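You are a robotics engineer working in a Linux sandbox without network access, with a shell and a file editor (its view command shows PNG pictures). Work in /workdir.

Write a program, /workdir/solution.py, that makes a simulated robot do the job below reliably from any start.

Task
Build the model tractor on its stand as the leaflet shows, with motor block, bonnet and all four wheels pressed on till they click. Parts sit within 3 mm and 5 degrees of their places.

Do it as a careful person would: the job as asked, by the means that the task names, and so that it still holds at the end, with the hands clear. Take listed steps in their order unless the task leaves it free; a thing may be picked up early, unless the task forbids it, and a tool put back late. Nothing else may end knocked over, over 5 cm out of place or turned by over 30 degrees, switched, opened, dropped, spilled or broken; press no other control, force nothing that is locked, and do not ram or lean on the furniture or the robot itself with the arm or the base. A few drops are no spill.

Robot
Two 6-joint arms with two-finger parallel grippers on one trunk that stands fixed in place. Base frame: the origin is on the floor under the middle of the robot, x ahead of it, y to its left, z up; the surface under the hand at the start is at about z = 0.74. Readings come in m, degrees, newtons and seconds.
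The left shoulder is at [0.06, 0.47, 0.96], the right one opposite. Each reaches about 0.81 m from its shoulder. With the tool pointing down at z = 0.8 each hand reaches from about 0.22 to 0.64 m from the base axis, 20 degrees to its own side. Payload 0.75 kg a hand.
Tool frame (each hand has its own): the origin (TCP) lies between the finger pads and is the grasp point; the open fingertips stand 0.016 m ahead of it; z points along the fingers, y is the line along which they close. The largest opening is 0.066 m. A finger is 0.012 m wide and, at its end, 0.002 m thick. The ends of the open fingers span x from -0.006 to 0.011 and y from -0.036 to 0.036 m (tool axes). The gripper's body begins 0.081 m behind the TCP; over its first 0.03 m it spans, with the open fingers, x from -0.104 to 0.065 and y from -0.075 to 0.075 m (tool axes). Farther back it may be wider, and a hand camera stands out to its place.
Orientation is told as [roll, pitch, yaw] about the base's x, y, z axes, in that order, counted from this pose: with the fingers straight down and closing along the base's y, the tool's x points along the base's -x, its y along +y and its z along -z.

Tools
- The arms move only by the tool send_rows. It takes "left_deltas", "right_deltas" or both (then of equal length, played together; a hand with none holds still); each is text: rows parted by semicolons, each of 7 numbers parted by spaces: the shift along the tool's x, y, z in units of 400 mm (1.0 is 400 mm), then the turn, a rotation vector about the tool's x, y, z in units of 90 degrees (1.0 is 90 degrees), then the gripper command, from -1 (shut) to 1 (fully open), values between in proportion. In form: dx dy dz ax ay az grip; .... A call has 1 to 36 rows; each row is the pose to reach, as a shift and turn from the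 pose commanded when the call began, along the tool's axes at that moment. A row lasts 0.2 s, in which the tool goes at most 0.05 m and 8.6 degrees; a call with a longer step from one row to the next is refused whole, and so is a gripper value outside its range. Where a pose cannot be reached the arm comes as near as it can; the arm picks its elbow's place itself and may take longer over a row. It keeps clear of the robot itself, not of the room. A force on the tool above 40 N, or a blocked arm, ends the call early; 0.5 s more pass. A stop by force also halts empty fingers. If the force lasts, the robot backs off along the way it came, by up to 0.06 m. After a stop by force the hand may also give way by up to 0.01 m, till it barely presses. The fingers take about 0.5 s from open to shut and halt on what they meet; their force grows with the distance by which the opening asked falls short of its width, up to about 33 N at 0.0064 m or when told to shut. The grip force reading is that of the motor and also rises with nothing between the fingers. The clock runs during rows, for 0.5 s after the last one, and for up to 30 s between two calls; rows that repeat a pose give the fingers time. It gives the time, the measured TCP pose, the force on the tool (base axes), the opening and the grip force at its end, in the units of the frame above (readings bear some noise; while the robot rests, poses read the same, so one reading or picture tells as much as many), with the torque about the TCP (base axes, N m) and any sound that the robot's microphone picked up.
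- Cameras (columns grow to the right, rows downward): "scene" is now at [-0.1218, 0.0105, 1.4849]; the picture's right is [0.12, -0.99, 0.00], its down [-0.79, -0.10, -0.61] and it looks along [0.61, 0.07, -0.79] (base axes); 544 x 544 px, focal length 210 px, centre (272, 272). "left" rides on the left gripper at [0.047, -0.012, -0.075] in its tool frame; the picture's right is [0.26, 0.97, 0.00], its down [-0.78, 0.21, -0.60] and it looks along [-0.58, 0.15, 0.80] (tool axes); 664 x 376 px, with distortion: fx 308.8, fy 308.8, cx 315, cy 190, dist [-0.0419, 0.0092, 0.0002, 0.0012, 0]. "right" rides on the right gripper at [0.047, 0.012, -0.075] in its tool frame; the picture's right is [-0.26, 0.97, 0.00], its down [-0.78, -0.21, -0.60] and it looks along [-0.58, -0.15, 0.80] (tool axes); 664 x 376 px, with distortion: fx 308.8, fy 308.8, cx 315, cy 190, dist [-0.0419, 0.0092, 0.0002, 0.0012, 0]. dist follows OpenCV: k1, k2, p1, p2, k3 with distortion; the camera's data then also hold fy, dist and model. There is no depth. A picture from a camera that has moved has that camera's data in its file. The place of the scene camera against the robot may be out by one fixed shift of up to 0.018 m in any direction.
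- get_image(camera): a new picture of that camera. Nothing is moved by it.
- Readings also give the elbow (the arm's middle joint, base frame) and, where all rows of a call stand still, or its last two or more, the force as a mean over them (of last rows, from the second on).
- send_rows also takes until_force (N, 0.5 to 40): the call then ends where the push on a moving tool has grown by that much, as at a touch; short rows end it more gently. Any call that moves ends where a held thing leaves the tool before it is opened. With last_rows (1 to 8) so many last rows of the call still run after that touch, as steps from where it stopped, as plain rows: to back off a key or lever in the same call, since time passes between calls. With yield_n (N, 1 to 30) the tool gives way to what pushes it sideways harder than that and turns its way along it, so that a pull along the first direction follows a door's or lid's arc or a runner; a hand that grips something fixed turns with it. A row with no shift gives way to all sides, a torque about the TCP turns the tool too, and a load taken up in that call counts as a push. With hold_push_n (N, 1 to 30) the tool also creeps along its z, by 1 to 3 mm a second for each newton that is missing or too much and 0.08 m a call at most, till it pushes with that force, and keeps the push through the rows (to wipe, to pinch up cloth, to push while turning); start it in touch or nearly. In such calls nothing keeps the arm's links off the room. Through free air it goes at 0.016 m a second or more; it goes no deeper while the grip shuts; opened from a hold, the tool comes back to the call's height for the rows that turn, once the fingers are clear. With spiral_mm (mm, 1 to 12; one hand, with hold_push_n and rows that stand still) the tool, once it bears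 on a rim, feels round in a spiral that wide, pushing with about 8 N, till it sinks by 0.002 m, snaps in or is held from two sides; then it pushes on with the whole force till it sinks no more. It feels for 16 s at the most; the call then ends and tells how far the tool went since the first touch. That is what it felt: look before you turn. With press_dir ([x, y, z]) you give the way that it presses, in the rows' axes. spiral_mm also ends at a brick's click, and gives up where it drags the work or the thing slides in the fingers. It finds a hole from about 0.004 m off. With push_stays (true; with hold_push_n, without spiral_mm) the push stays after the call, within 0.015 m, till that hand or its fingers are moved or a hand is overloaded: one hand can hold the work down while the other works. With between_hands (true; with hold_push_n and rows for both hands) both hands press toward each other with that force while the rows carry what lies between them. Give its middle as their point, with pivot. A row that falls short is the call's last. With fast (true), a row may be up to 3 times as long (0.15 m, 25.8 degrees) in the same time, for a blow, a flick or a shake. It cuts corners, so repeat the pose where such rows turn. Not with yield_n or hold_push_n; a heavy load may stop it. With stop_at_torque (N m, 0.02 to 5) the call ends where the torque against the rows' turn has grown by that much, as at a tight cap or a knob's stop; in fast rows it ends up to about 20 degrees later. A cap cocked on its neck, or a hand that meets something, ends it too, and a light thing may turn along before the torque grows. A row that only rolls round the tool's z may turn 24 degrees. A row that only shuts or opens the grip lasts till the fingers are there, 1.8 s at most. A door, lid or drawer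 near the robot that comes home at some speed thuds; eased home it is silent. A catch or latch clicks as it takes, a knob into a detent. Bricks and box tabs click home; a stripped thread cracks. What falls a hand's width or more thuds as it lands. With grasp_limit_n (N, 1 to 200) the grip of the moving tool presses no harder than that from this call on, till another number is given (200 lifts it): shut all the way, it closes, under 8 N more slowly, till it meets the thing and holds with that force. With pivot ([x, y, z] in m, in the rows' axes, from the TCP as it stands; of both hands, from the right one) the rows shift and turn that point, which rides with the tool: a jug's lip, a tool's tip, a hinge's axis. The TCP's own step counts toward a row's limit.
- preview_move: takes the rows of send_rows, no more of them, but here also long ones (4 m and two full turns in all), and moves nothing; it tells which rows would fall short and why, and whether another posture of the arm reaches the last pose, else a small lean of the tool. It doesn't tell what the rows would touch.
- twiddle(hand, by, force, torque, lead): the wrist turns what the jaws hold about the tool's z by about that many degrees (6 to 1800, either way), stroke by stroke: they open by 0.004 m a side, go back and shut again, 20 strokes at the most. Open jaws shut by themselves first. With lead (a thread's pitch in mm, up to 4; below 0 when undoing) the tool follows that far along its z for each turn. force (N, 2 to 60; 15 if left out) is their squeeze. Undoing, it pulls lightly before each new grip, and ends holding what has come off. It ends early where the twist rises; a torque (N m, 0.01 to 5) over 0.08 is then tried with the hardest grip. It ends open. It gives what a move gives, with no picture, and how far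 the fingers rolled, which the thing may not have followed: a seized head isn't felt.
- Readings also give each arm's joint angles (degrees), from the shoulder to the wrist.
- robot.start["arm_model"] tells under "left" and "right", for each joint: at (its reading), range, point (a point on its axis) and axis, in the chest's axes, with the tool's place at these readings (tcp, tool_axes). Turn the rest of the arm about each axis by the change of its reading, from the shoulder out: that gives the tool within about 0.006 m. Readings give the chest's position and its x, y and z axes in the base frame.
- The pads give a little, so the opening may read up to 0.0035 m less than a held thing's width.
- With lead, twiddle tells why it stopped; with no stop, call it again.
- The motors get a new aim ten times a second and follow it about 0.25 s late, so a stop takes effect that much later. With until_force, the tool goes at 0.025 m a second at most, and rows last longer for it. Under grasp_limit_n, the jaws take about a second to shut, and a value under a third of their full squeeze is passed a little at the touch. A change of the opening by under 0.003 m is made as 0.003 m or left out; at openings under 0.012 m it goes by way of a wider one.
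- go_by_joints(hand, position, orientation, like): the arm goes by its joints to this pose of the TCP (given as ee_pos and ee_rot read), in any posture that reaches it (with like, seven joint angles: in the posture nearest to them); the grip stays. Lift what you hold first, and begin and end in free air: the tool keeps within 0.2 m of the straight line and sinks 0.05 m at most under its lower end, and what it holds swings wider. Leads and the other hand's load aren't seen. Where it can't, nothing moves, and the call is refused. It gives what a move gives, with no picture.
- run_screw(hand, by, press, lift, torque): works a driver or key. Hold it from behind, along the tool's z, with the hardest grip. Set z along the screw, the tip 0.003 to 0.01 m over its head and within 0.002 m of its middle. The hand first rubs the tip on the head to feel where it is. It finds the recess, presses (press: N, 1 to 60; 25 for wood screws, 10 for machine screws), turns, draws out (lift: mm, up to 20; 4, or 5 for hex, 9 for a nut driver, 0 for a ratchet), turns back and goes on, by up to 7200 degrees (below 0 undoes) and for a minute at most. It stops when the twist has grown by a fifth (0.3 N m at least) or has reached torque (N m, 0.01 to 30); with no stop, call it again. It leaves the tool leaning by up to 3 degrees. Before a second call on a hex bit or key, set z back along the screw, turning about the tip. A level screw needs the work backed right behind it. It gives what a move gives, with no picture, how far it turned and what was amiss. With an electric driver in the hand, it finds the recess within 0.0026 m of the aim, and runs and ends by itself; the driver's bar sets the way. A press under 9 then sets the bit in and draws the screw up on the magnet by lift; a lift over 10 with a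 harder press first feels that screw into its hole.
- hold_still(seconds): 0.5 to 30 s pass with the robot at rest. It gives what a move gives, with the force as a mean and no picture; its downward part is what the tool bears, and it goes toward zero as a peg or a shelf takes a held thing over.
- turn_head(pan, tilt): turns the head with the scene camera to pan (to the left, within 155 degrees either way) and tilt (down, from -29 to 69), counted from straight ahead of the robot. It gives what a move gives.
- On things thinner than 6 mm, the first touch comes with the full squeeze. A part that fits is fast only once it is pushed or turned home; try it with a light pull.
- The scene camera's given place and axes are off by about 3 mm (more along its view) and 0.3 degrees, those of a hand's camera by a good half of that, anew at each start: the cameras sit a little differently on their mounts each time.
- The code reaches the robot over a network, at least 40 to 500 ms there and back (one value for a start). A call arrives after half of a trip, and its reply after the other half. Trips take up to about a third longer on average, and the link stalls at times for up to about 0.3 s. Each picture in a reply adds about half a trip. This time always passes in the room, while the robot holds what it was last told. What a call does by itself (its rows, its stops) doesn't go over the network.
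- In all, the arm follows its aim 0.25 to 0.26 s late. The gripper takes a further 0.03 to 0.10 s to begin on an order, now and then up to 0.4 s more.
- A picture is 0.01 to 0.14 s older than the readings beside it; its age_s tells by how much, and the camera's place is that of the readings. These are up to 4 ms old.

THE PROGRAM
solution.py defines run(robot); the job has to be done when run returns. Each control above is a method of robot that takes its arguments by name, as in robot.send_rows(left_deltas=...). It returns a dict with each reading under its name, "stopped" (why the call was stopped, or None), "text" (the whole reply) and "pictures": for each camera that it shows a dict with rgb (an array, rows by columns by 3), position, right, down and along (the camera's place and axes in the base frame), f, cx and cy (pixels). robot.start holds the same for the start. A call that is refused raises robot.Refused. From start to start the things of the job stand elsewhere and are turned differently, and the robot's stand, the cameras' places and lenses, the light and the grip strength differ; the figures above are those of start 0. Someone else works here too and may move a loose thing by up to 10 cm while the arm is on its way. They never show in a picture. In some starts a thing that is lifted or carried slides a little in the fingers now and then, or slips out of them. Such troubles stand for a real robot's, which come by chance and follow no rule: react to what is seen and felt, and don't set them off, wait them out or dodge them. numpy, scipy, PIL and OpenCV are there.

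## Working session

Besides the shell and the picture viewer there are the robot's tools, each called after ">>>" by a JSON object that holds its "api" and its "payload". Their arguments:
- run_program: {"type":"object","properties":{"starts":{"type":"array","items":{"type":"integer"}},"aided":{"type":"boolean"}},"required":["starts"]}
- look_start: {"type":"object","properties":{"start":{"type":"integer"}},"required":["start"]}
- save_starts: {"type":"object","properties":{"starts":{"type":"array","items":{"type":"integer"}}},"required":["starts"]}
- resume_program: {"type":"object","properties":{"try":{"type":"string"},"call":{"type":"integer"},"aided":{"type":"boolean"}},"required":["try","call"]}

Start 0 reads:
time_s: 0.0
left_ee_pos: [0.3453, 0.069, 0.9987]
left_ee_rot: [0.8, 0.6, -0.3]
left_ft_force: [0.7, 0.0, 0.2]
left_wrist_torque: [0.04, -0.04, 0.0]
left_finger_gap: 0.066
left_finger_force: 0.0
left_joint angles: [54.6, 28.5, 0.0, 60.9, 0.0, 91.6, 54.2]
left_elbow: [0.173, 0.3111, 1.1949]
right_ee_pos: [0.3156, -0.1573, 1.0595]
right_ee_rot: [-0.7, 0.5, 0.2]
right_ft_force: [-0.3, 0.7, 1.0]
right_wrist_torque: [-0.01, 0.0, -0.04]
right_finger_gap: 0.066
right_finger_force: 0.1
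right_joint angles: [50.7, 9.3, 0.0, 78.2, 0.0, 93.4, 50.5]
right_elbow: [0.128, -0.3871, 1.2461]
chest position: [0.0, 0.0, 0.9602]
chest axes: [[1.0, 0.0, 0.0], [0.0, 1.0, 0.0], [0.0, 0.0, 1.0]]
head pan, tilt: [7.0, 52.3]
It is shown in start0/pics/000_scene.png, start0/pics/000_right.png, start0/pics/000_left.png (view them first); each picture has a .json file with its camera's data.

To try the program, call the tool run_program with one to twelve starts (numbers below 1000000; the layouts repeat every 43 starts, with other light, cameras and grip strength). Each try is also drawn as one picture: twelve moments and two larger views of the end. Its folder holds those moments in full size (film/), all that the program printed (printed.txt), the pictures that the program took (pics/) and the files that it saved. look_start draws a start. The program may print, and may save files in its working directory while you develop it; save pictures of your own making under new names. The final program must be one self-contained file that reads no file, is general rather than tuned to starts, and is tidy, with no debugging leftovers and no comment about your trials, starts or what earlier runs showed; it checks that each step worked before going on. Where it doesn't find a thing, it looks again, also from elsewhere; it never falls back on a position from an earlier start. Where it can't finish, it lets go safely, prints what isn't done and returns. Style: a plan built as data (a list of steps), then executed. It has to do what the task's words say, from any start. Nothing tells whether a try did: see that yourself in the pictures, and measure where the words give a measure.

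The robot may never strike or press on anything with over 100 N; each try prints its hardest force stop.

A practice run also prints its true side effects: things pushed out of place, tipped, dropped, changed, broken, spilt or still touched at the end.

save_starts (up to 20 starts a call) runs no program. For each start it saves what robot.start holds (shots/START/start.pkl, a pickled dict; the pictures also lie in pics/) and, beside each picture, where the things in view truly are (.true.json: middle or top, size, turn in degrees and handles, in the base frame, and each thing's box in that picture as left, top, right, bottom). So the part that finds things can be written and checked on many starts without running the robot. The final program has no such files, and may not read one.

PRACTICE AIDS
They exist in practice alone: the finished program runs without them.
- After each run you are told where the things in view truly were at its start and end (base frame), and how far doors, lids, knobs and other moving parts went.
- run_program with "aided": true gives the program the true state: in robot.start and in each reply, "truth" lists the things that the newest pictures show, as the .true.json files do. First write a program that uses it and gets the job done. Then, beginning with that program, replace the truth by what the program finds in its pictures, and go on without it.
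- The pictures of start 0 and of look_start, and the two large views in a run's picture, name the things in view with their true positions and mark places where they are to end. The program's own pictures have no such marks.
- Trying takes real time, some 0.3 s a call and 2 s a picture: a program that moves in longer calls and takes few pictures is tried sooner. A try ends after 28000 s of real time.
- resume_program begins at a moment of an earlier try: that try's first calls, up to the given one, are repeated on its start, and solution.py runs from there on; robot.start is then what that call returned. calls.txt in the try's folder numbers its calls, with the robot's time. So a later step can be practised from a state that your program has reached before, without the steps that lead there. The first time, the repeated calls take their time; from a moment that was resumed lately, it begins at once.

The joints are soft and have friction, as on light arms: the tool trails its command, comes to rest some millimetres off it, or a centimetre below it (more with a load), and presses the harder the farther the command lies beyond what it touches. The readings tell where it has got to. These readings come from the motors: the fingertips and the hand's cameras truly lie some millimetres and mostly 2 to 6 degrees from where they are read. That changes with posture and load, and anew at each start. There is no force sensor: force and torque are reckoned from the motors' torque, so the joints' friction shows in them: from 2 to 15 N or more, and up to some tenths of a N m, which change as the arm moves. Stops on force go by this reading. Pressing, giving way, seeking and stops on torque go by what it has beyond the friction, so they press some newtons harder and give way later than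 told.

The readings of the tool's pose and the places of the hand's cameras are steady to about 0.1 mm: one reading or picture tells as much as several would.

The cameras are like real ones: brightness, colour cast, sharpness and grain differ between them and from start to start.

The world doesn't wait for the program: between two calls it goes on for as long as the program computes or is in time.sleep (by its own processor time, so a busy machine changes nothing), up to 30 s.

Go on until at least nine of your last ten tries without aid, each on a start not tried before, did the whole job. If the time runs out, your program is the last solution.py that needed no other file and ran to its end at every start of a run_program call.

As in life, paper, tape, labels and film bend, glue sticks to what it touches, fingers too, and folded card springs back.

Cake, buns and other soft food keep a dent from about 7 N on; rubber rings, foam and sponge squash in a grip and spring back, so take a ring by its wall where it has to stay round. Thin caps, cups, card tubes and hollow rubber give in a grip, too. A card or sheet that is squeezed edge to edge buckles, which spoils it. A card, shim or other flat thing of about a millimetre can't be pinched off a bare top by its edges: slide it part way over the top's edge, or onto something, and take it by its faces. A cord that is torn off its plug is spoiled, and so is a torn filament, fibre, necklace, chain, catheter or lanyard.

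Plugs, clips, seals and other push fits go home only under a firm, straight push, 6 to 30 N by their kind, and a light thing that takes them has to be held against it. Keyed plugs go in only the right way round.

```bash
cd /workdir; ls -laR . | head -50; cat start0/pics/*.json; nproc; free -g; python3 -c "import cv2, scipy, numpy; print(cv2.__version__, scipy.__version__, numpy.__version__)"
```

```text
.:
total 16
drwxr-xr-x  4 agent agent 4096 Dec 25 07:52 .
drwxr-xr-x 22 root  root  4096 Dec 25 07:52 ..
drwxr-xr-x  2 agent agent 4096 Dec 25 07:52 pics
drwxr-xr-x  3 agent agent 4096 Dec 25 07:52 start0

./pics:
total 8
drwxr-xr-x 2 agent agent 4096 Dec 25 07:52 .
drwxr-xr-x 4 agent agent 4096 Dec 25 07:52 ..

./start0:
total 12
drwxr-xr-x 3 agent agent 4096 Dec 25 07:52 .
drwxr-xr-x 4 agent agent 4096 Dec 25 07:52 ..
drwxr-xr-x 2 agent agent 4096 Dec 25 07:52 pics

./start0/pics:
total 1108
drwxr-xr-x 2 agent agent   4096 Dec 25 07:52 .
drwxr-xr-x 3 agent agent   4096 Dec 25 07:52 ..
-rw-r--r-- 1 agent agent    275 Jan  1  1970 000_left.json
-rw-r--r-- 1 agent agent 414358 Jan  1  1970 000_left.png
-rw-r--r-- 1 agent agent    276 Jan  1  1970 000_right.json
-rw-r--r-- 1 agent agent 318576 Jan  1  1970 000_right.png
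-rw-r--r-- 1 agent agent    198 Jan  1  1970 000_scene.json
-rw-r--r-- 1 agent agent 376689 Jan  1  1970 000_scene.png
{"position": [0.2994, 0.0555, 1.0745], "right": [-0.252, 0.9676, 0.0167], "down": [0.7827, 0.1936, 0.5916], "along": [0.5692, 0.1622, -0.8061], "f": 308.8, "cx": 315.0, "cy": 190.0, "fy": 308.8, "dist": [-0.0419, 0.0092, 0.0002, 0.0012, 0], "model": "radial", "age_s": 0.025}{"position": [0.2692, -0.1443, 1.1346], "right": [0.2521, 0.9676, -0.013], "down": [0.7821, -0.1958, 0.5917], "along": [0.57, -0.1594, -0.8061], "f": 308.8, "cx": 315.0, "cy": 190.0, "fy": 308.8, "dist": [-0.0419, 0.0092, 0.0002, 0.0012, 0], "model": "radial", "age_s": 0.018}{"position": [-0.1218, 0.0105, 1.4849], "right": [0.1215, -0.9926, 0.0], "down": [-0.7854, -0.0961, -0.6115], "along": [0.607, 0.0743, -0.7912], "f": 209.5, "cx": 272.0, "cy": 272.0, "age_s": 0.025}2
               total        used        free      shared  buff/cache   available
Mem:               3           0           3           0           0           3
Swap:              0           0           0
4.12.0 1.16.1 2.3.5
```

View /workdir/start0/pics/000_scene.png

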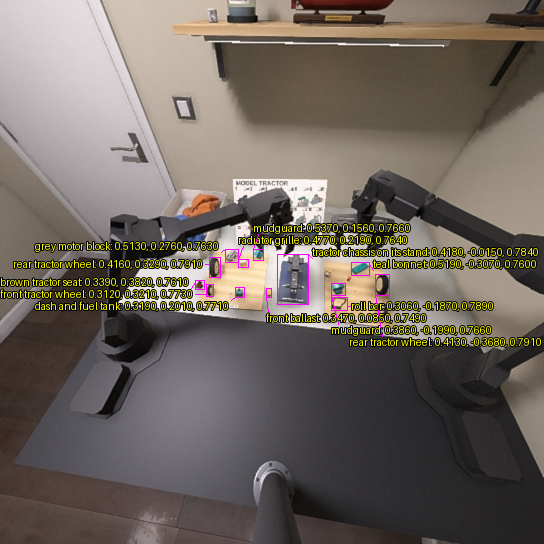

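View /workdir/start0/pics/000_left.png

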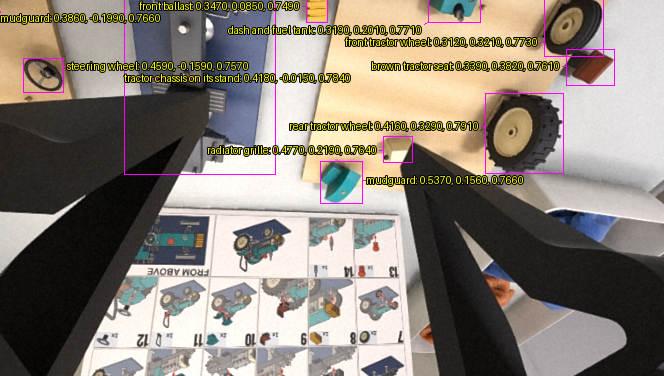

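View /workdir/start0/pics/000_right.png

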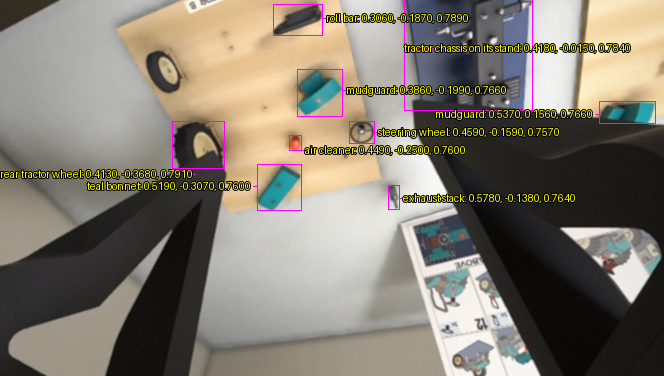

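>>> {"api": "save_starts", "payload": {"starts": [0,1,2,3,4,5,6,7,8,9,10,11,12,13,14,15,16,17,18,19]}}

```text
shots/0: start.pkl, pics/000_scene.true.json, pics/000_right.true.json, pics/000_left.true.json
shots/1: start.pkl, pics/000_scene.true.json, pics/000_right.true.json, pics/000_left.true.json
shots/2: start.pkl, pics/000_scene.true.json, pics/000_right.true.json, pics/000_left.true.json
shots/3: start.pkl, pics/000_scene.true.json, pics/000_right.true.json, pics/000_left.true.json
shots/4: start.pkl, pics/000_scene.true.json, pics/000_right.true.json, pics/000_left.true.json
shots/5: start.pkl, pics/000_scene.true.json, pics/000_right.true.json, pics/000_left.true.json
shots/6: start.pkl, pics/000_scene.true.json, pics/000_right.true.json, pics/000_left.true.json
shots/7: start.pkl, pics/000_scene.true.json, pics/000_right.true.json, pics/000_left.true.json
shots/8: start.pkl, pics/000_scene.true.json, pics/000_right.true.json, pics/000_left.true.json
shots/9: start.pkl, pics/000_scene.true.json, pics/000_right.true.json, pics/000_left.true.json
shots/10: start.pkl, pics/000_scene.true.json, pics/000_right.true.json, pics/000_left.true.json
shots/11: start.pkl, pics/000_scene.true.json, pics/000_right.true.json, pics/000_left.true.json
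shots/12: start.pkl, pics/000_scene.true.json, pics/000_right.true.json, pics/000_left.true.json
shots/13: start.pkl, pics/000_scene.true.json, pics/000_right.true.json, pics/000_left.true.json
shots/14: start.pkl, pics/000_scene.true.json, pics/000_right.true.json, pics/000_left.true.json
shots/15: start.pkl, pics/000_scene.true.json, pics/000_right.true.json, pics/000_left.true.json
shots/16: start.pkl, pics/000_scene.true.json, pics/000_right.true.json, pics/000_left.true.json
shots/17: start.pkl, pics/000_scene.true.json, pics/000_right.true.json, pics/000_left.true.json
shots/18: start.pkl, pics/000_scene.true.json, pics/000_right.true.json, pics/000_left.true.json
shots/19: start.pkl, pics/000_scene.true.json, pics/000_right.true.json, pics/000_left.true.json
```

>>> {"api": "look_start", "payload": {"start": 1}}

```text
time_s: 0.0
left_ee_pos: [0.3142, 0.1619, 1.0718]
left_ee_rot: [0.7, 0.5, -0.1]
left_ft_force: [-0.8, 0.1, -0.3]
left_wrist_torque: [0.01, 0.02, 0.01]
left_finger_gap: 0.066
left_finger_force: 0.0
left_joint angles: [50.5, 8.5, 0.0, 76.9, 0.0, 95.5, 50.3]
left_elbow: [0.1259, 0.3899, 1.2481]
right_ee_pos: [0.3136, -0.1627, 1.0514]
right_ee_rot: [-0.5, 0.4, 0.3]
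right_ft_force: [-0.5, -0.8, 0.0]
right_wrist_torque: [0.01, 0.0, -0.01]
right_finger_gap: 0.066
right_finger_force: 0.2
right_joint angles: [50.4, 8.0, 0.0, 81.5, 0.0, 91.2, 50.1]
right_elbow: [0.124, -0.3919, 1.2488]
chest position: [0.0002, 0.0001, 0.9598]
chest axes: [[1.0, 0.0, 0.0], [0.0, 1.0, 0.0], [0.0, 0.0, 1.0]]
pictures: runs/002_start1/pics/000_scene.png, runs/002_start1/pics/000_right.png, runs/002_start1/pics/000_left.png
```

```bash
cd /workdir; ls -R shots/0 runs; cat shots/0/pics/000_scene.true.json; echo; python3 -c "
import pickle
s=pickle.load(open('shots/0/start.pkl','rb'))
for k,v in s.items():
    if k=='pictures':
        for c,p in v.items(): print(c,{a:(b if a!='rgb' else b.shape) for a,b in p.items()})
    else: print(k,':',v)
"
```

```text
runs:
002_start1

runs/002_start1:
pics

runs/002_start1/pics:
000_left.json
000_left.png
000_right.json
000_right.png
000_scene.json
000_scene.png

shots/0:
pics
start.pkl

shots/0/pics:
000_left.json
000_left.png
000_left.true.json
000_right.json
000_right.png
000_right.true.json
000_scene.json
000_scene.png
000_scene.true.json
{"time_s": 0.0, "things": [{"name": "tractor chassis on its stand", "centre": [0.418, -0.015, 0.784], "size": [0.124, 0.21, 0.088], "yaw": -90.0, "tilt": 0, "foot_top_z": [0.74, 0.828], "box": [277, 254, 308, 304]}, {"name": "radiator grille", "centre": [0.477, 0.219, 0.764], "size": [0.043, 0.016, 0.03], "yaw": 105.0, "tilt": 0, "foot_top_z": [0.749, 0.779], "box": [238, 259, 248, 267]}, {"name": "dash and fuel tank", "centre": [0.319, 0.201, 0.771], "size": [0.03, 0.023, 0.044], "yaw": -85.0, "tilt": 0, "foot_top_z": [0.749, 0.793], "box": [235, 287, 244, 297]}, {"name": "steering wheel", "centre": [0.459, -0.159, 0.757], "size": [0.032, 0.032, 0.017], "yaw": 114.0, "tilt": 0, "foot_top_z":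 [0.749, 0.766]}, {"name": "exhaust stack", "centre": [0.578, -0.138, 0.764], "size": [0.012, 0.012, 0.048], "yaw": 51.0, "tilt": 0, "foot_top_z": [0.74, 0.788]}, {"name": "air cleaner", "centre": [0.449, -0.25, 0.76], "size": [0.016, 0.016, 0.022], "yaw": -3.0, "tilt": 0, "foot_top_z": [0.749, 0.771]}, {"name": "brown tractor seat", "centre": [0.339, 0.382, 0.761], "size": [0.03, 0.028, 0.035], "yaw": 171.0, "tilt": 24, "foot_top_z": [0.74, 0.783], "box": [195, 280, 204, 289]}, {"name": "roll bar", "centre": [0.306, -0.187, 0.789], "size": [0.05, 0.01, 0.08], "yaw": -91.0, "tilt": 0, "foot_top_z": [0.749, 0.829], "box": [331, 297, 347, 310]}, {"name": "front ballast", "centre": [0.347, 0.085, 0.749], "size": [0.034, 0.018, 0.018], "yaw": -165.0, "tilt": 90, "foot_top_z": [0.74, 0.758], "box": [266, 288, 271, 297]}, {"name": "mudguard", "centre": [0.537, 0.156, 0.766], "size": [0.032, 0.056, 0.034], "yaw": 69.0, "tilt": 0, "foot_top_z": [0.749, 0.783], "box": [253, 249, 263, 260]}, {"name": "mudguard", "centre": [0.386, -0.199, 0.766], "size": [0.032, 0.056, 0.034], "yaw": 19.0, "tilt": 0, "foot_top_z": [0.749, 0.783], "box": [331, 283, 345, 295]}, {"name": "grey motor block", "centre": [0.513, 0.276, 0.763], "size": [0.028, 0.058, 0.038], "yaw": -107.0, "tilt": 90, "foot_top_z": [0.749, 0.777], "box": [225, 249, 238, 262]}, {"name": "teal bonnet", "centre": [0.519, -0.307, 0.76], "size": [0.033, 0.081, 0.022], "yaw": 37.0, "tilt": 0, "foot_top_z": [0.749, 0.771], "box": [351, 262, 369, 275]}, {"name": "rear tractor wheel", "centre": [0.416, 0.329, 0.791], "size": [0.083, 0.083, 0.022], "yaw": 7.0, "tilt": 90, "foot_top_z": [0.749, 0.832], "box": [209, 257, 220, 277]}, {"name": "front tractor wheel", "centre": [0.312, 0.321, 0.773], "size": [0.047, 0.047, 0.014], "yaw":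 5.0, "tilt": 90, "foot_top_z": [0.749, 0.796], "box": [206, 284, 213, 296]}, {"name": "rear tractor wheel", "centre": [0.413, -0.368, 0.791], "size": [0.083, 0.083, 0.022], "yaw": 3.0, "tilt": 90, "foot_top_z": [0.749, 0.832], "box": [375, 274, 389, 295]}]}
stopped : None
text : time_s: 0.0
left_ee_pos: [0.3453, 0.069, 0.9987]
left_ee_rot: [0.8, 0.6, -0.3]
left_ft_force: [0.7, 0.0, 0.2]
left_wrist_torque: [0.04, -0.04, 0.0]
left_finger_gap: 0.066
left_finger_force: 0.0
left_joint angles: [54.6, 28.5, 0.0, 60.9, 0.0, 91.6, 54.2]
left_elbow: [0.173, 0.3111, 1.1949]
right_ee_pos: [0.3156, -0.1573, 1.0595]
right_ee_rot: [-0.7, 0.5, 0.2]
right_ft_force: [-0.3, 0.7, 1.0]
right_wrist_torque: [-0.01, 0.0, -0.04]
right_finger_gap: 0.066
right_finger_force: 0.1
right_joint angles: [50.7, 9.3, 0.0, 78.2, 0.0, 93.4, 50.5]
right_elbow: [0.128, -0.3871, 1.2461]
chest position: [0.0, 0.0, 0.9602]
chest axes: [[1.0, 0.0, 0.0], [0.0, 1.0, 0.0], [0.0, 0.0, 1.0]]
head pan, tilt: [7.0, 52.3]
time_s : 0.0
left_ee_pos : [0.3453, 0.069, 0.9987]
left_ee_rot : [0.8, 0.6, -0.3]
left_ft_force : [0.7, 0.0, 0.2]
left_wrist_torque : [0.04, -0.04, 0.0]
left_finger_gap : 0.066
left_finger_force : 0.0
left_joint angles : [54.6, 28.5, 0.0, 60.9, 0.0, 91.6, 54.2]
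left_elbow : [0.173, 0.3111, 1.1949]
right_ee_pos : [0.3156, -0.1573, 1.0595]
right_ee_rot : [-0.7, 0.5, 0.2]
right_ft_force : [-0.3, 0.7, 1.0]
right_wrist_torque : [-0.01, 0.0, -0.04]
right_finger_gap : 0.066
right_finger_force : 0.1
right_joint angles : [50.7, 9.3, 0.0, 78.2, 0.0, 93.4, 50.5]
right_elbow : [0.128, -0.3871, 1.2461]
chest position : [0.0, 0.0, 0.9602]
chest axes : [[1.0, 0.0, 0.0], [0.0, 1.0, 0.0], [0.0, 0.0, 1.0]]
head pan, tilt : [7.0, 52.3]
scene {'position': array([-0.1218,  0.0105,  1.4849]), 'right': array([ 0.1215, -0.9926,  0.    ]), 'down': array([-0.7854, -0.0961, -0.6115]), 'along': array([ 0.607 ,  0.0743, -0.7912]), 'f': 209.5, 'cx': 272.0, 'cy': 272.0, 'age_s': 0.025, 'rgb': (544, 544, 3)}
right {'position': array([ 0.2692, -0.1443,  1.1346]), 'right': array([ 0.2521,  0.9676, -0.013 ]), 'down': array([ 0.7821, -0.1958,  0.5917]), 'along': array([ 0.57  , -0.1594, -0.8061]), 'f': 308.8, 'cx': 315.0, 'cy': 190.0, 'fy': 308.8, 'dist': array([-0.0419,  0.0092,  0.0002,  0.0012,  0.    ]), 'model': 'radial', 'age_s': 0.018, 'rgb': (376, 664, 3)}
left {'position': array([0.2994, 0.0555, 1.0745]), 'right': array([-0.252 ,  0.9676,  0.0167]), 'down': array([0.7827, 0.1936, 0.5916]), 'along': array([ 0.5692,  0.1622, -0.8061]), 'f': 308.8, 'cx': 315.0, 'cy': 190.0, 'fy': 308.8, 'dist': array([-0.0419,  0.0092,  0.0002,  0.0012,  0.    ]), 'model': 'radial', 'age_s': 0.025, 'rgb': (376, 664, 3)}
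arm_model : {'left': {'at': [54.56, 28.53, 0.0, 60.86, 0.05, 91.61, 54.24], 'range': [[-175.0, 175.0], [-104.0, 70.0], [0.0, 0.0], [2.0, 178.0], [-175.0, 175.0], [-105.0, 126.0], [-175.0, 175.0]], 'point': [[0.06, 0.47, -0.048], [0.06, 0.47, 0.0], [0.06, 0.47, 0.0], [0.1734, 0.3106, 0.2351], [0.2894, 0.1477, 0.2372], [0.3473, 0.0662, 0.2383], [0.3462, 0.0676, 0.1336]], 'axis': [[0.0, 0.0, -1.0], [0.8148, 0.5798, 0.0], [0.0, 0.0, 0.0], [0.8148, 0.5798, 0.0], [-0.5798, 0.8147, -0.0106], [0.8148, 0.5798, -0.0009], [0.0108, -0.0137, 0.9998]], 'slides': [False, False, False, False, False, False, False], 'tcp': [0.3453, 0.0689, 0.0386], 'tool_axes': [[-0.9999, 0.0048, 0.0101], [0.0049, 0.9999, 0.0137], [-0.01, 0.0137, -0.9999]]}, 'right': {'at': [50.69, 9.32, 0.0, 78.22, 0.0, 93.36, 50.47], 'range': [[-175.0, 175.0], [-104.0, 70.0], [0.0, 0.0], [2.0, 178.0], [-175.0, 175.0], [-105.0, 126.0], [-175.0, 175.0]], 'point': [[0.06, -0.47, -0.048], [0.06, -0.47, 0.0], [0.06, -0.47, 0.0], [0.128, -0.3869, 0.2864], [0.2546, -0.2323, 0.295], [0.3179, -0.155, 0.2993], [0.3168, -0.1563, 0.1946]], 'axis': [[0.0, 0.0, 1.0], [-0.7738, 0.6335, 0.0], [0.0, 0.0, 0.0], [-0.7738, 0.6335, 0.0], [0.6329, 0.7731, 0.043], [-0.7738, 0.6335, 0.0001], [-0.0099, -0.012, -0.9999]], 'slides': [False, False, False, False, False, False, False], 'tcp': [0.3159, -0.1574, 0.0996], 'tool_axes': [[-1.0, -0.0031, 0.0092], [-0.0033, 0.9999, -0.012], [-0.0091, -0.012, -0.9999]]}}
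```

View /workdir/runs/002_start1/pics/000_scene.png

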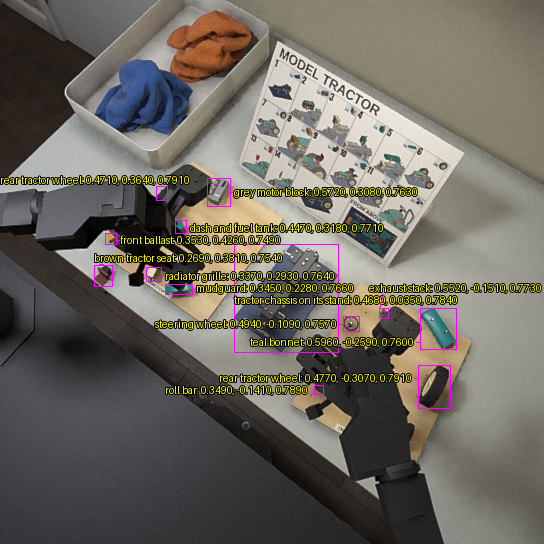

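>>> {"api": "save_starts", "payload": {"starts": [20,21,22,23,24,25,26,27,28,29,30,31,32,33,34,35,36,37,38,39]}}

```text
shots/20: start.pkl, pics/000_scene.true.json, pics/000_right.true.json, pics/000_left.true.json
shots/21: start.pkl, pics/000_scene.true.json, pics/000_right.true.json, pics/000_left.true.json
shots/22: start.pkl, pics/000_scene.true.json, pics/000_right.true.json, pics/000_left.true.json
shots/23: start.pkl, pics/000_scene.true.json, pics/000_right.true.json, pics/000_left.true.json
shots/24: start.pkl, pics/000_scene.true.json, pics/000_right.true.json, pics/000_left.true.json
shots/25: start.pkl, pics/000_scene.true.json, pics/000_right.true.json, pics/000_left.true.json
shots/26: start.pkl, pics/000_scene.true.json, pics/000_right.true.json, pics/000_left.true.json
shots/27: start.pkl, pics/000_scene.true.json, pics/000_right.true.json, pics/000_left.true.json
shots/28: start.pkl, pics/000_scene.true.json, pics/000_right.true.json, pics/000_left.true.json
shots/29: start.pkl, pics/000_scene.true.json, pics/000_right.true.json, pics/000_left.true.json
shots/30: start.pkl, pics/000_scene.true.json, pics/000_right.true.json, pics/000_left.true.json
shots/31: start.pkl, pics/000_scene.true.json, pics/000_right.true.json, pics/000_left.true.json
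shots/32: start.pkl, pics/000_scene.true.json, pics/000_right.true.json, pics/000_left.true.json
shots/33: start.pkl, pics/000_scene.true.json, pics/000_right.true.json, pics/000_left.true.json
shots/34: start.pkl, pics/000_scene.true.json, pics/000_right.true.json, pics/000_left.true.json
shots/35: start.pkl, pics/000_scene.true.json, pics/000_right.true.json, pics/000_left.true.json
shots/36: start.pkl, pics/000_scene.true.json, pics/000_right.true.json, pics/000_left.true.json
shots/37: start.pkl, pics/000_scene.true.json, pics/000_right.true.json, pics/000_left.true.json
shots/38: start.pkl, pics/000_scene.true.json, pics/000_right.true.json, pics/000_left.true.json
shots/39: start.pkl, pics/000_scene.true.json, pics/000_right.true.json, pics/000_left.true.json
```

>>> {"api": "save_starts", "payload": {"starts": [40,41,42]}}

```text
shots/40: start.pkl, pics/000_scene.true.json, pics/000_right.true.json, pics/000_left.true.json
shots/41: start.pkl, pics/000_scene.true.json, pics/000_right.true.json, pics/000_left.true.json
shots/42: start.pkl, pics/000_scene.true.json, pics/000_right.true.json, pics/000_left.true.json
```

```bash
cd /workdir; mkdir -p dev v; cat > dev/mont.py <<'E'
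import pickle, numpy as np, cv2, sys
def load(i): return pickle.load(open(f'/workdir/shots/{i}/start.pkl','rb'))
ims=[]
for i in range(12):
    s=load(i); p=s['pictures']['scene']
    im=p['rgb'][:,:,::-1].copy()
    cv2.putText(im,str(i),(5,25),0,0.9,(0,255,255),2)
    ims.append(cv2.resize(im,(500,500)))
cv2.imwrite('v/m.png',np.vstack([np.hstack(ims[j*4:j*4+4]) for j in range(3)]))
for i in range(43):
    s=load(i); p=s['pictures']['scene']
    print(i,p['position'],p['along'],p['f'],p['rgb'].shape,s.get('head pan, tilt'), s['pictures']['left']['f'],s['pictures']['left']['cx'],s['pictures']['left']['cy'],s['pictures']['left']['rgb'].shape,s['pictures']['left'].get('dist'),s['arm_model']['left']['point'][1])
E
python3 dev/mont.py
```

```text
0 [-0.1218  0.0105  1.4849] [ 0.607   0.0743 -0.7912] 209.5 (544, 544, 3) [7.0, 52.3] 308.8 315.0 190.0 (376, 664, 3) [-0.0419  0.0092  0.0002  0.0012  0.    ] [0.06, 0.47, 0.0]
1 [ 0.1791 -0.1363  1.7924] [ 0.2727  0.2007 -0.9409] 512.5 (544, 544, 3) None 308.8 315.0 190.0 (376, 664, 3) [-0.0419  0.0092  0.0002  0.0012  0.    ] [0.06, 0.47, 0.0]
2 [-0.0573 -0.0413  2.047 ] [ 0.3653  0.0211 -0.9306] 747.3 (544, 544, 3) None 308.8 315.0 190.0 (376, 664, 3) [-0.0419  0.0092  0.0002  0.0012  0.    ] [0.06, 0.47, 0.0]
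3 [0.3215 0.2104 1.8076] [ 0.2124 -0.1699 -0.9623] 600.5 (544, 544, 3) None 308.8 315.0 190.0 (376, 664, 3) [-0.0419  0.0092  0.0002  0.0012  0.    ] [0.06, 0.47, 0.0]
4 [0.2393 0.2718 1.701 ] [ 0.3016 -0.241  -0.9225] 589.7 (544, 544, 3) None 308.8 315.0 190.0 (376, 664, 3) [-0.0419  0.0092  0.0002  0.0012  0.    ] [0.06, 0.47, 0.0]
5 [ 0.1972 -0.0712  1.7762] [ 0.2207  0.0864 -0.9715] 489.2 (544, 544, 3) None 308.8 315.0 190.0 (376, 664, 3) [-0.0419  0.0092  0.0002  0.0012  0.    ] [0.06, 0.47, 0.0]
6 [-0.0409  0.0037  2.1355] [ 0.3024  0.0184 -0.953 ] 747.3 (544, 544, 3) None 308.8 315.0 190.0 (376, 664, 3) [-0.0419  0.0092  0.0002  0.0012  0.    ] [0.06, 0.47, 0.0]
7 [-0.2463 -0.4846  1.9656] [ 0.4814  0.3806 -0.7896] 636.2 (544, 544, 3) None 308.8 315.0 190.0 (376, 664, 3) [-0.0419  0.0092  0.0002  0.0012  0.    ] [0.06, 0.47, 0.0]
8 [ 0.1464 -0.2361  2.0679] [ 0.27    0.2245 -0.9363] 747.3 (544, 544, 3) None 308.8 315.0 190.0 (376, 664, 3) [-0.0419  0.0092  0.0002  0.0012  0.    ] [0.06, 0.47, 0.0]
9 [0.2652 0.1808 1.7482] [ 0.1951 -0.1626 -0.9672] 459.1 (544, 544, 3) None 308.8 315.0 190.0 (376, 664, 3) [-0.0419  0.0092  0.0002  0.0012  0.    ] [0.06, 0.47, 0.0]
10 [0.325  0.3411 1.806 ] [ 0.224  -0.279  -0.9338] 581.3 (544, 544, 3) None 308.8 315.0 190.0 (376, 664, 3) [-0.0419  0.0092  0.0002  0.0012  0.    ] [0.06, 0.47, 0.0]
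11 [ 0.2718 -0.1735  1.8109] [ 0.1357  0.1633 -0.9772] 496.8 (544, 544, 3) None 308.8 315.0 190.0 (376, 664, 3) [-0.0419  0.0092  0.0002  0.0012  0.    ] [0.06, 0.47, 0.0]
12 [0.2429 0.0708 1.811 ] [ 0.1167 -0.0195 -0.993 ] 555.4 (544, 544, 3) None 308.8 315.0 190.0 (376, 664, 3) [-0.0419  0.0092  0.0002  0.0012  0.    ] [0.06, 0.47, 0.0]
13 [ 0.1823 -0.089   1.7946] [ 0.2009  0.1544 -0.9674] 482.9 (544, 544, 3) None 308.8 315.0 190.0 (376, 664, 3) [-0.0419  0.0092  0.0002  0.0012  0.    ] [0.06, 0.47, 0.0]
14 [0.0974 0.1385 1.8207] [ 0.3188 -0.097  -0.9428] 563.4 (544, 544, 3) None 308.8 315.0 190.0 (376, 664, 3) [-0.0419  0.0092  0.0002  0.0012  0.    ] [0.06, 0.47, 0.0]
15 [-0.0124 -0.1212  2.1135] [ 0.3004  0.1319 -0.9447] 695.6 (544, 544, 3) None 308.8 315.0 190.0 (376, 664, 3) [-0.0419  0.0092  0.0002  0.0012  0.    ] [0.06, 0.47, 0.0]
16 [ 0.2689 -0.2792  1.7477] [ 0.2083  0.3206 -0.924 ] 522.3 (544, 544, 3) None 308.8 315.0 190.0 (376, 664, 3) [-0.0419  0.0092  0.0002  0.0012  0.    ] [0.06, 0.47, 0.0]
17 [0.0788 0.0275 2.1009] [ 0.2461 -0.021  -0.969 ] 747.3 (544, 544, 3) None 308.8 315.0 190.0 (376, 664, 3) [-0.0419  0.0092  0.0002  0.0012  0.    ] [0.06, 0.47, 0.0]
18 [ 0.1631 -0.0305  1.7845] [ 0.2501  0.0103 -0.9682] 608.9 (544, 544, 3) None 308.8 315.0 190.0 (376, 664, 3) [-0.0419  0.0092  0.0002  0.0012  0.    ] [0.06, 0.47, 0.0]
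19 [ 0.0701 -0.0893  2.1191] [ 0.234   0.0972 -0.9674] 733.9 (544, 544, 3) None 308.8 315.0 190.0 (376, 664, 3) [-0.0419  0.0092  0.0002  0.0012  0.    ] [0.06, 0.47, 0.0]
20 [ 0.0314 -0.054   1.7457] [ 0.3763  0.0438 -0.9255] 633.8 (544, 544, 3) None 308.8 315.0 190.0 (376, 664, 3) [-0.0419  0.0092  0.0002  0.0012  0.    ] [0.06, 0.47, 0.0]
21 [0.0365 0.1897 2.0449] [ 0.3011 -0.1951 -0.9334] 747.3 (544, 544, 3) None 308.8 315.0 190.0 (376, 664, 3) [-0.0419  0.0092  0.0002  0.0012  0.    ] [0.06, 0.47, 0.0]
22 [ 0.0033 -0.0891  2.0971] [ 0.3139  0.0499 -0.9481] 747.3 (544, 544, 3) None 308.8 315.0 190.0 (376, 664, 3) [-0.0419  0.0092  0.0002  0.0012  0.    ] [0.06, 0.47, 0.0]
23 [-0.0124 -0.0463  2.0379] [ 0.3845  0.0179 -0.9229] 747.3 (544, 544, 3) None 308.8 315.0 190.0 (376, 664, 3) [-0.0419  0.0092  0.0002  0.0012  0.    ] [0.06, 0.47, 0.0]
24 [-0.0235 -0.125   2.082 ] [ 0.3055  0.1544 -0.9396] 707.8 (544, 544, 3) None 308.8 315.0 190.0 (376, 664, 3) [-0.0419  0.0092  0.0002  0.0012  0.    ] [0.06, 0.47, 0.0]
25 [ 0.1346 -0.0876  1.8716] [ 0.3026  0.1508 -0.9411] 529.0 (544, 544, 3) None 308.8 315.0 190.0 (376, 664, 3) [-0.0419  0.0092  0.0002  0.0012  0.    ] [0.06, 0.47, 0.0]
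26 [ 0.0868 -0.0955  1.7353] [ 0.3445  0.145  -0.9275] 490.1 (544, 544, 3) None 308.8 315.0 190.0 (376, 664, 3) [-0.0419  0.0092  0.0002  0.0012  0.    ] [0.06, 0.47, 0.0]
27 [ 0.0402 -0.0881  2.1246] [ 0.2845  0.0835 -0.955 ] 706.4 (544, 544, 3) None 308.8 315.0 190.0 (376, 664, 3) [-0.0419  0.0092  0.0002  0.0012  0.    ] [0.06, 0.47, 0.0]
28 [ 0.0535 -0.0526  1.7138] [ 0.3464  0.1242 -0.9298] 531.3 (544, 544, 3) None 308.8 315.0 190.0 (376, 664, 3) [-0.0419  0.0092  0.0002  0.0012  0.    ] [0.06, 0.47, 0.0]
29 [0.2394 0.0694 1.7746] [ 0.1301 -0.0114 -0.9914] 588.1 (544, 544, 3) None 308.8 315.0 190.0 (376, 664, 3) [-0.0419  0.0092  0.0002  0.0012  0.    ] [0.06, 0.47, 0.0]
30 [0.2672 0.1494 1.7635] [ 0.2506 -0.1671 -0.9536] 598.4 (544, 544, 3) None 308.8 315.0 190.0 (376, 664, 3) [-0.0419  0.0092  0.0002  0.0012  0.    ] [0.06, 0.47, 0.0]
31 [0.3444 0.1744 1.7335] [ 0.1523 -0.1602 -0.9753] 617.2 (544, 544, 3) None 308.8 315.0 190.0 (376, 664, 3) [-0.0419  0.0092  0.0002  0.0012  0.    ] [0.06, 0.47, 0.0]
32 [0.2361 0.1113 1.7428] [ 0.279  -0.0939 -0.9557] 594.3 (544, 544, 3) None 308.8 315.0 190.0 (376, 664, 3) [-0.0419  0.0092  0.0002  0.0012  0.    ] [0.06, 0.47, 0.0]
33 [0.088  0.0839 1.7816] [ 0.3452 -0.0958 -0.9336] 590.9 (544, 544, 3) None 308.8 315.0 190.0 (376, 664, 3) [-0.0419  0.0092  0.0002  0.0012  0.    ] [0.06, 0.47, 0.0]
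34 [0.0702 0.0288 2.082 ] [ 0.2531  0.0034 -0.9674] 747.3 (544, 544, 3) None 308.8 315.0 190.0 (376, 664, 3) [-0.0419  0.0092  0.0002  0.0012  0.    ] [0.06, 0.47, 0.0]
35 [ 0.2441 -0.0277  1.7796] [ 0.1873  0.1243 -0.9744] 478.0 (544, 544, 3) None 308.8 315.0 190.0 (376, 664, 3) [-0.0419  0.0092  0.0002  0.0012  0.    ] [0.06, 0.47, 0.0]
36 [ 0.2326 -0.0367  1.8242] [ 0.2473  0.0965 -0.9641] 501.2 (544, 544, 3) None 308.8 315.0 190.0 (376, 664, 3) [-0.0419  0.0092  0.0002  0.0012  0.    ] [0.06, 0.47, 0.0]
37 [0.0117 0.1494 2.0494] [ 0.382  -0.104  -0.9183] 747.3 (544, 544, 3) None 308.8 315.0 190.0 (376, 664, 3) [-0.0419  0.0092  0.0002  0.0012  0.    ] [0.06, 0.47, 0.0]
38 [0.207  0.8271 1.3761] [ 0.1717 -0.7557 -0.632 ] 642.2 (544, 544, 3) None 308.8 315.0 190.0 (376, 664, 3) [-0.0419  0.0092  0.0002  0.0012  0.    ] [0.06, 0.47, 0.0]
39 [0.217  0.0047 1.7979] [ 0.0879  0.0879 -0.9922] 443.9 (544, 544, 3) None 308.8 315.0 190.0 (376, 664, 3) [-0.0419  0.0092  0.0002  0.0012  0.    ] [0.06, 0.47, 0.0]
40 [0.1395 0.0104 1.7119] [ 0.3703 -0.017  -0.9288] 578.1 (544, 544, 3) None 308.8 315.0 190.0 (376, 664, 3) [-0.0419  0.0092  0.0002  0.0012  0.    ] [0.06, 0.47, 0.0]
41 [ 0.1483 -0.1092  1.7596] [ 0.2597  0.1441 -0.9549] 564.6 (544, 544, 3) None 308.8 315.0 190.0 (376, 664, 3) [-0.0419  0.0092  0.0002  0.0012  0.    ] [0.06, 0.47, 0.0]
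42 [-0.4562  0.6249  2.1646] [ 0.5177 -0.3849 -0.7641] 747.3 (544, 544, 3) None 308.8 315.0 190.0 (376, 664, 3) [-0.0419  0.0092  0.0002  0.0012  0.    ] [0.06, 0.47, 0.0]
```

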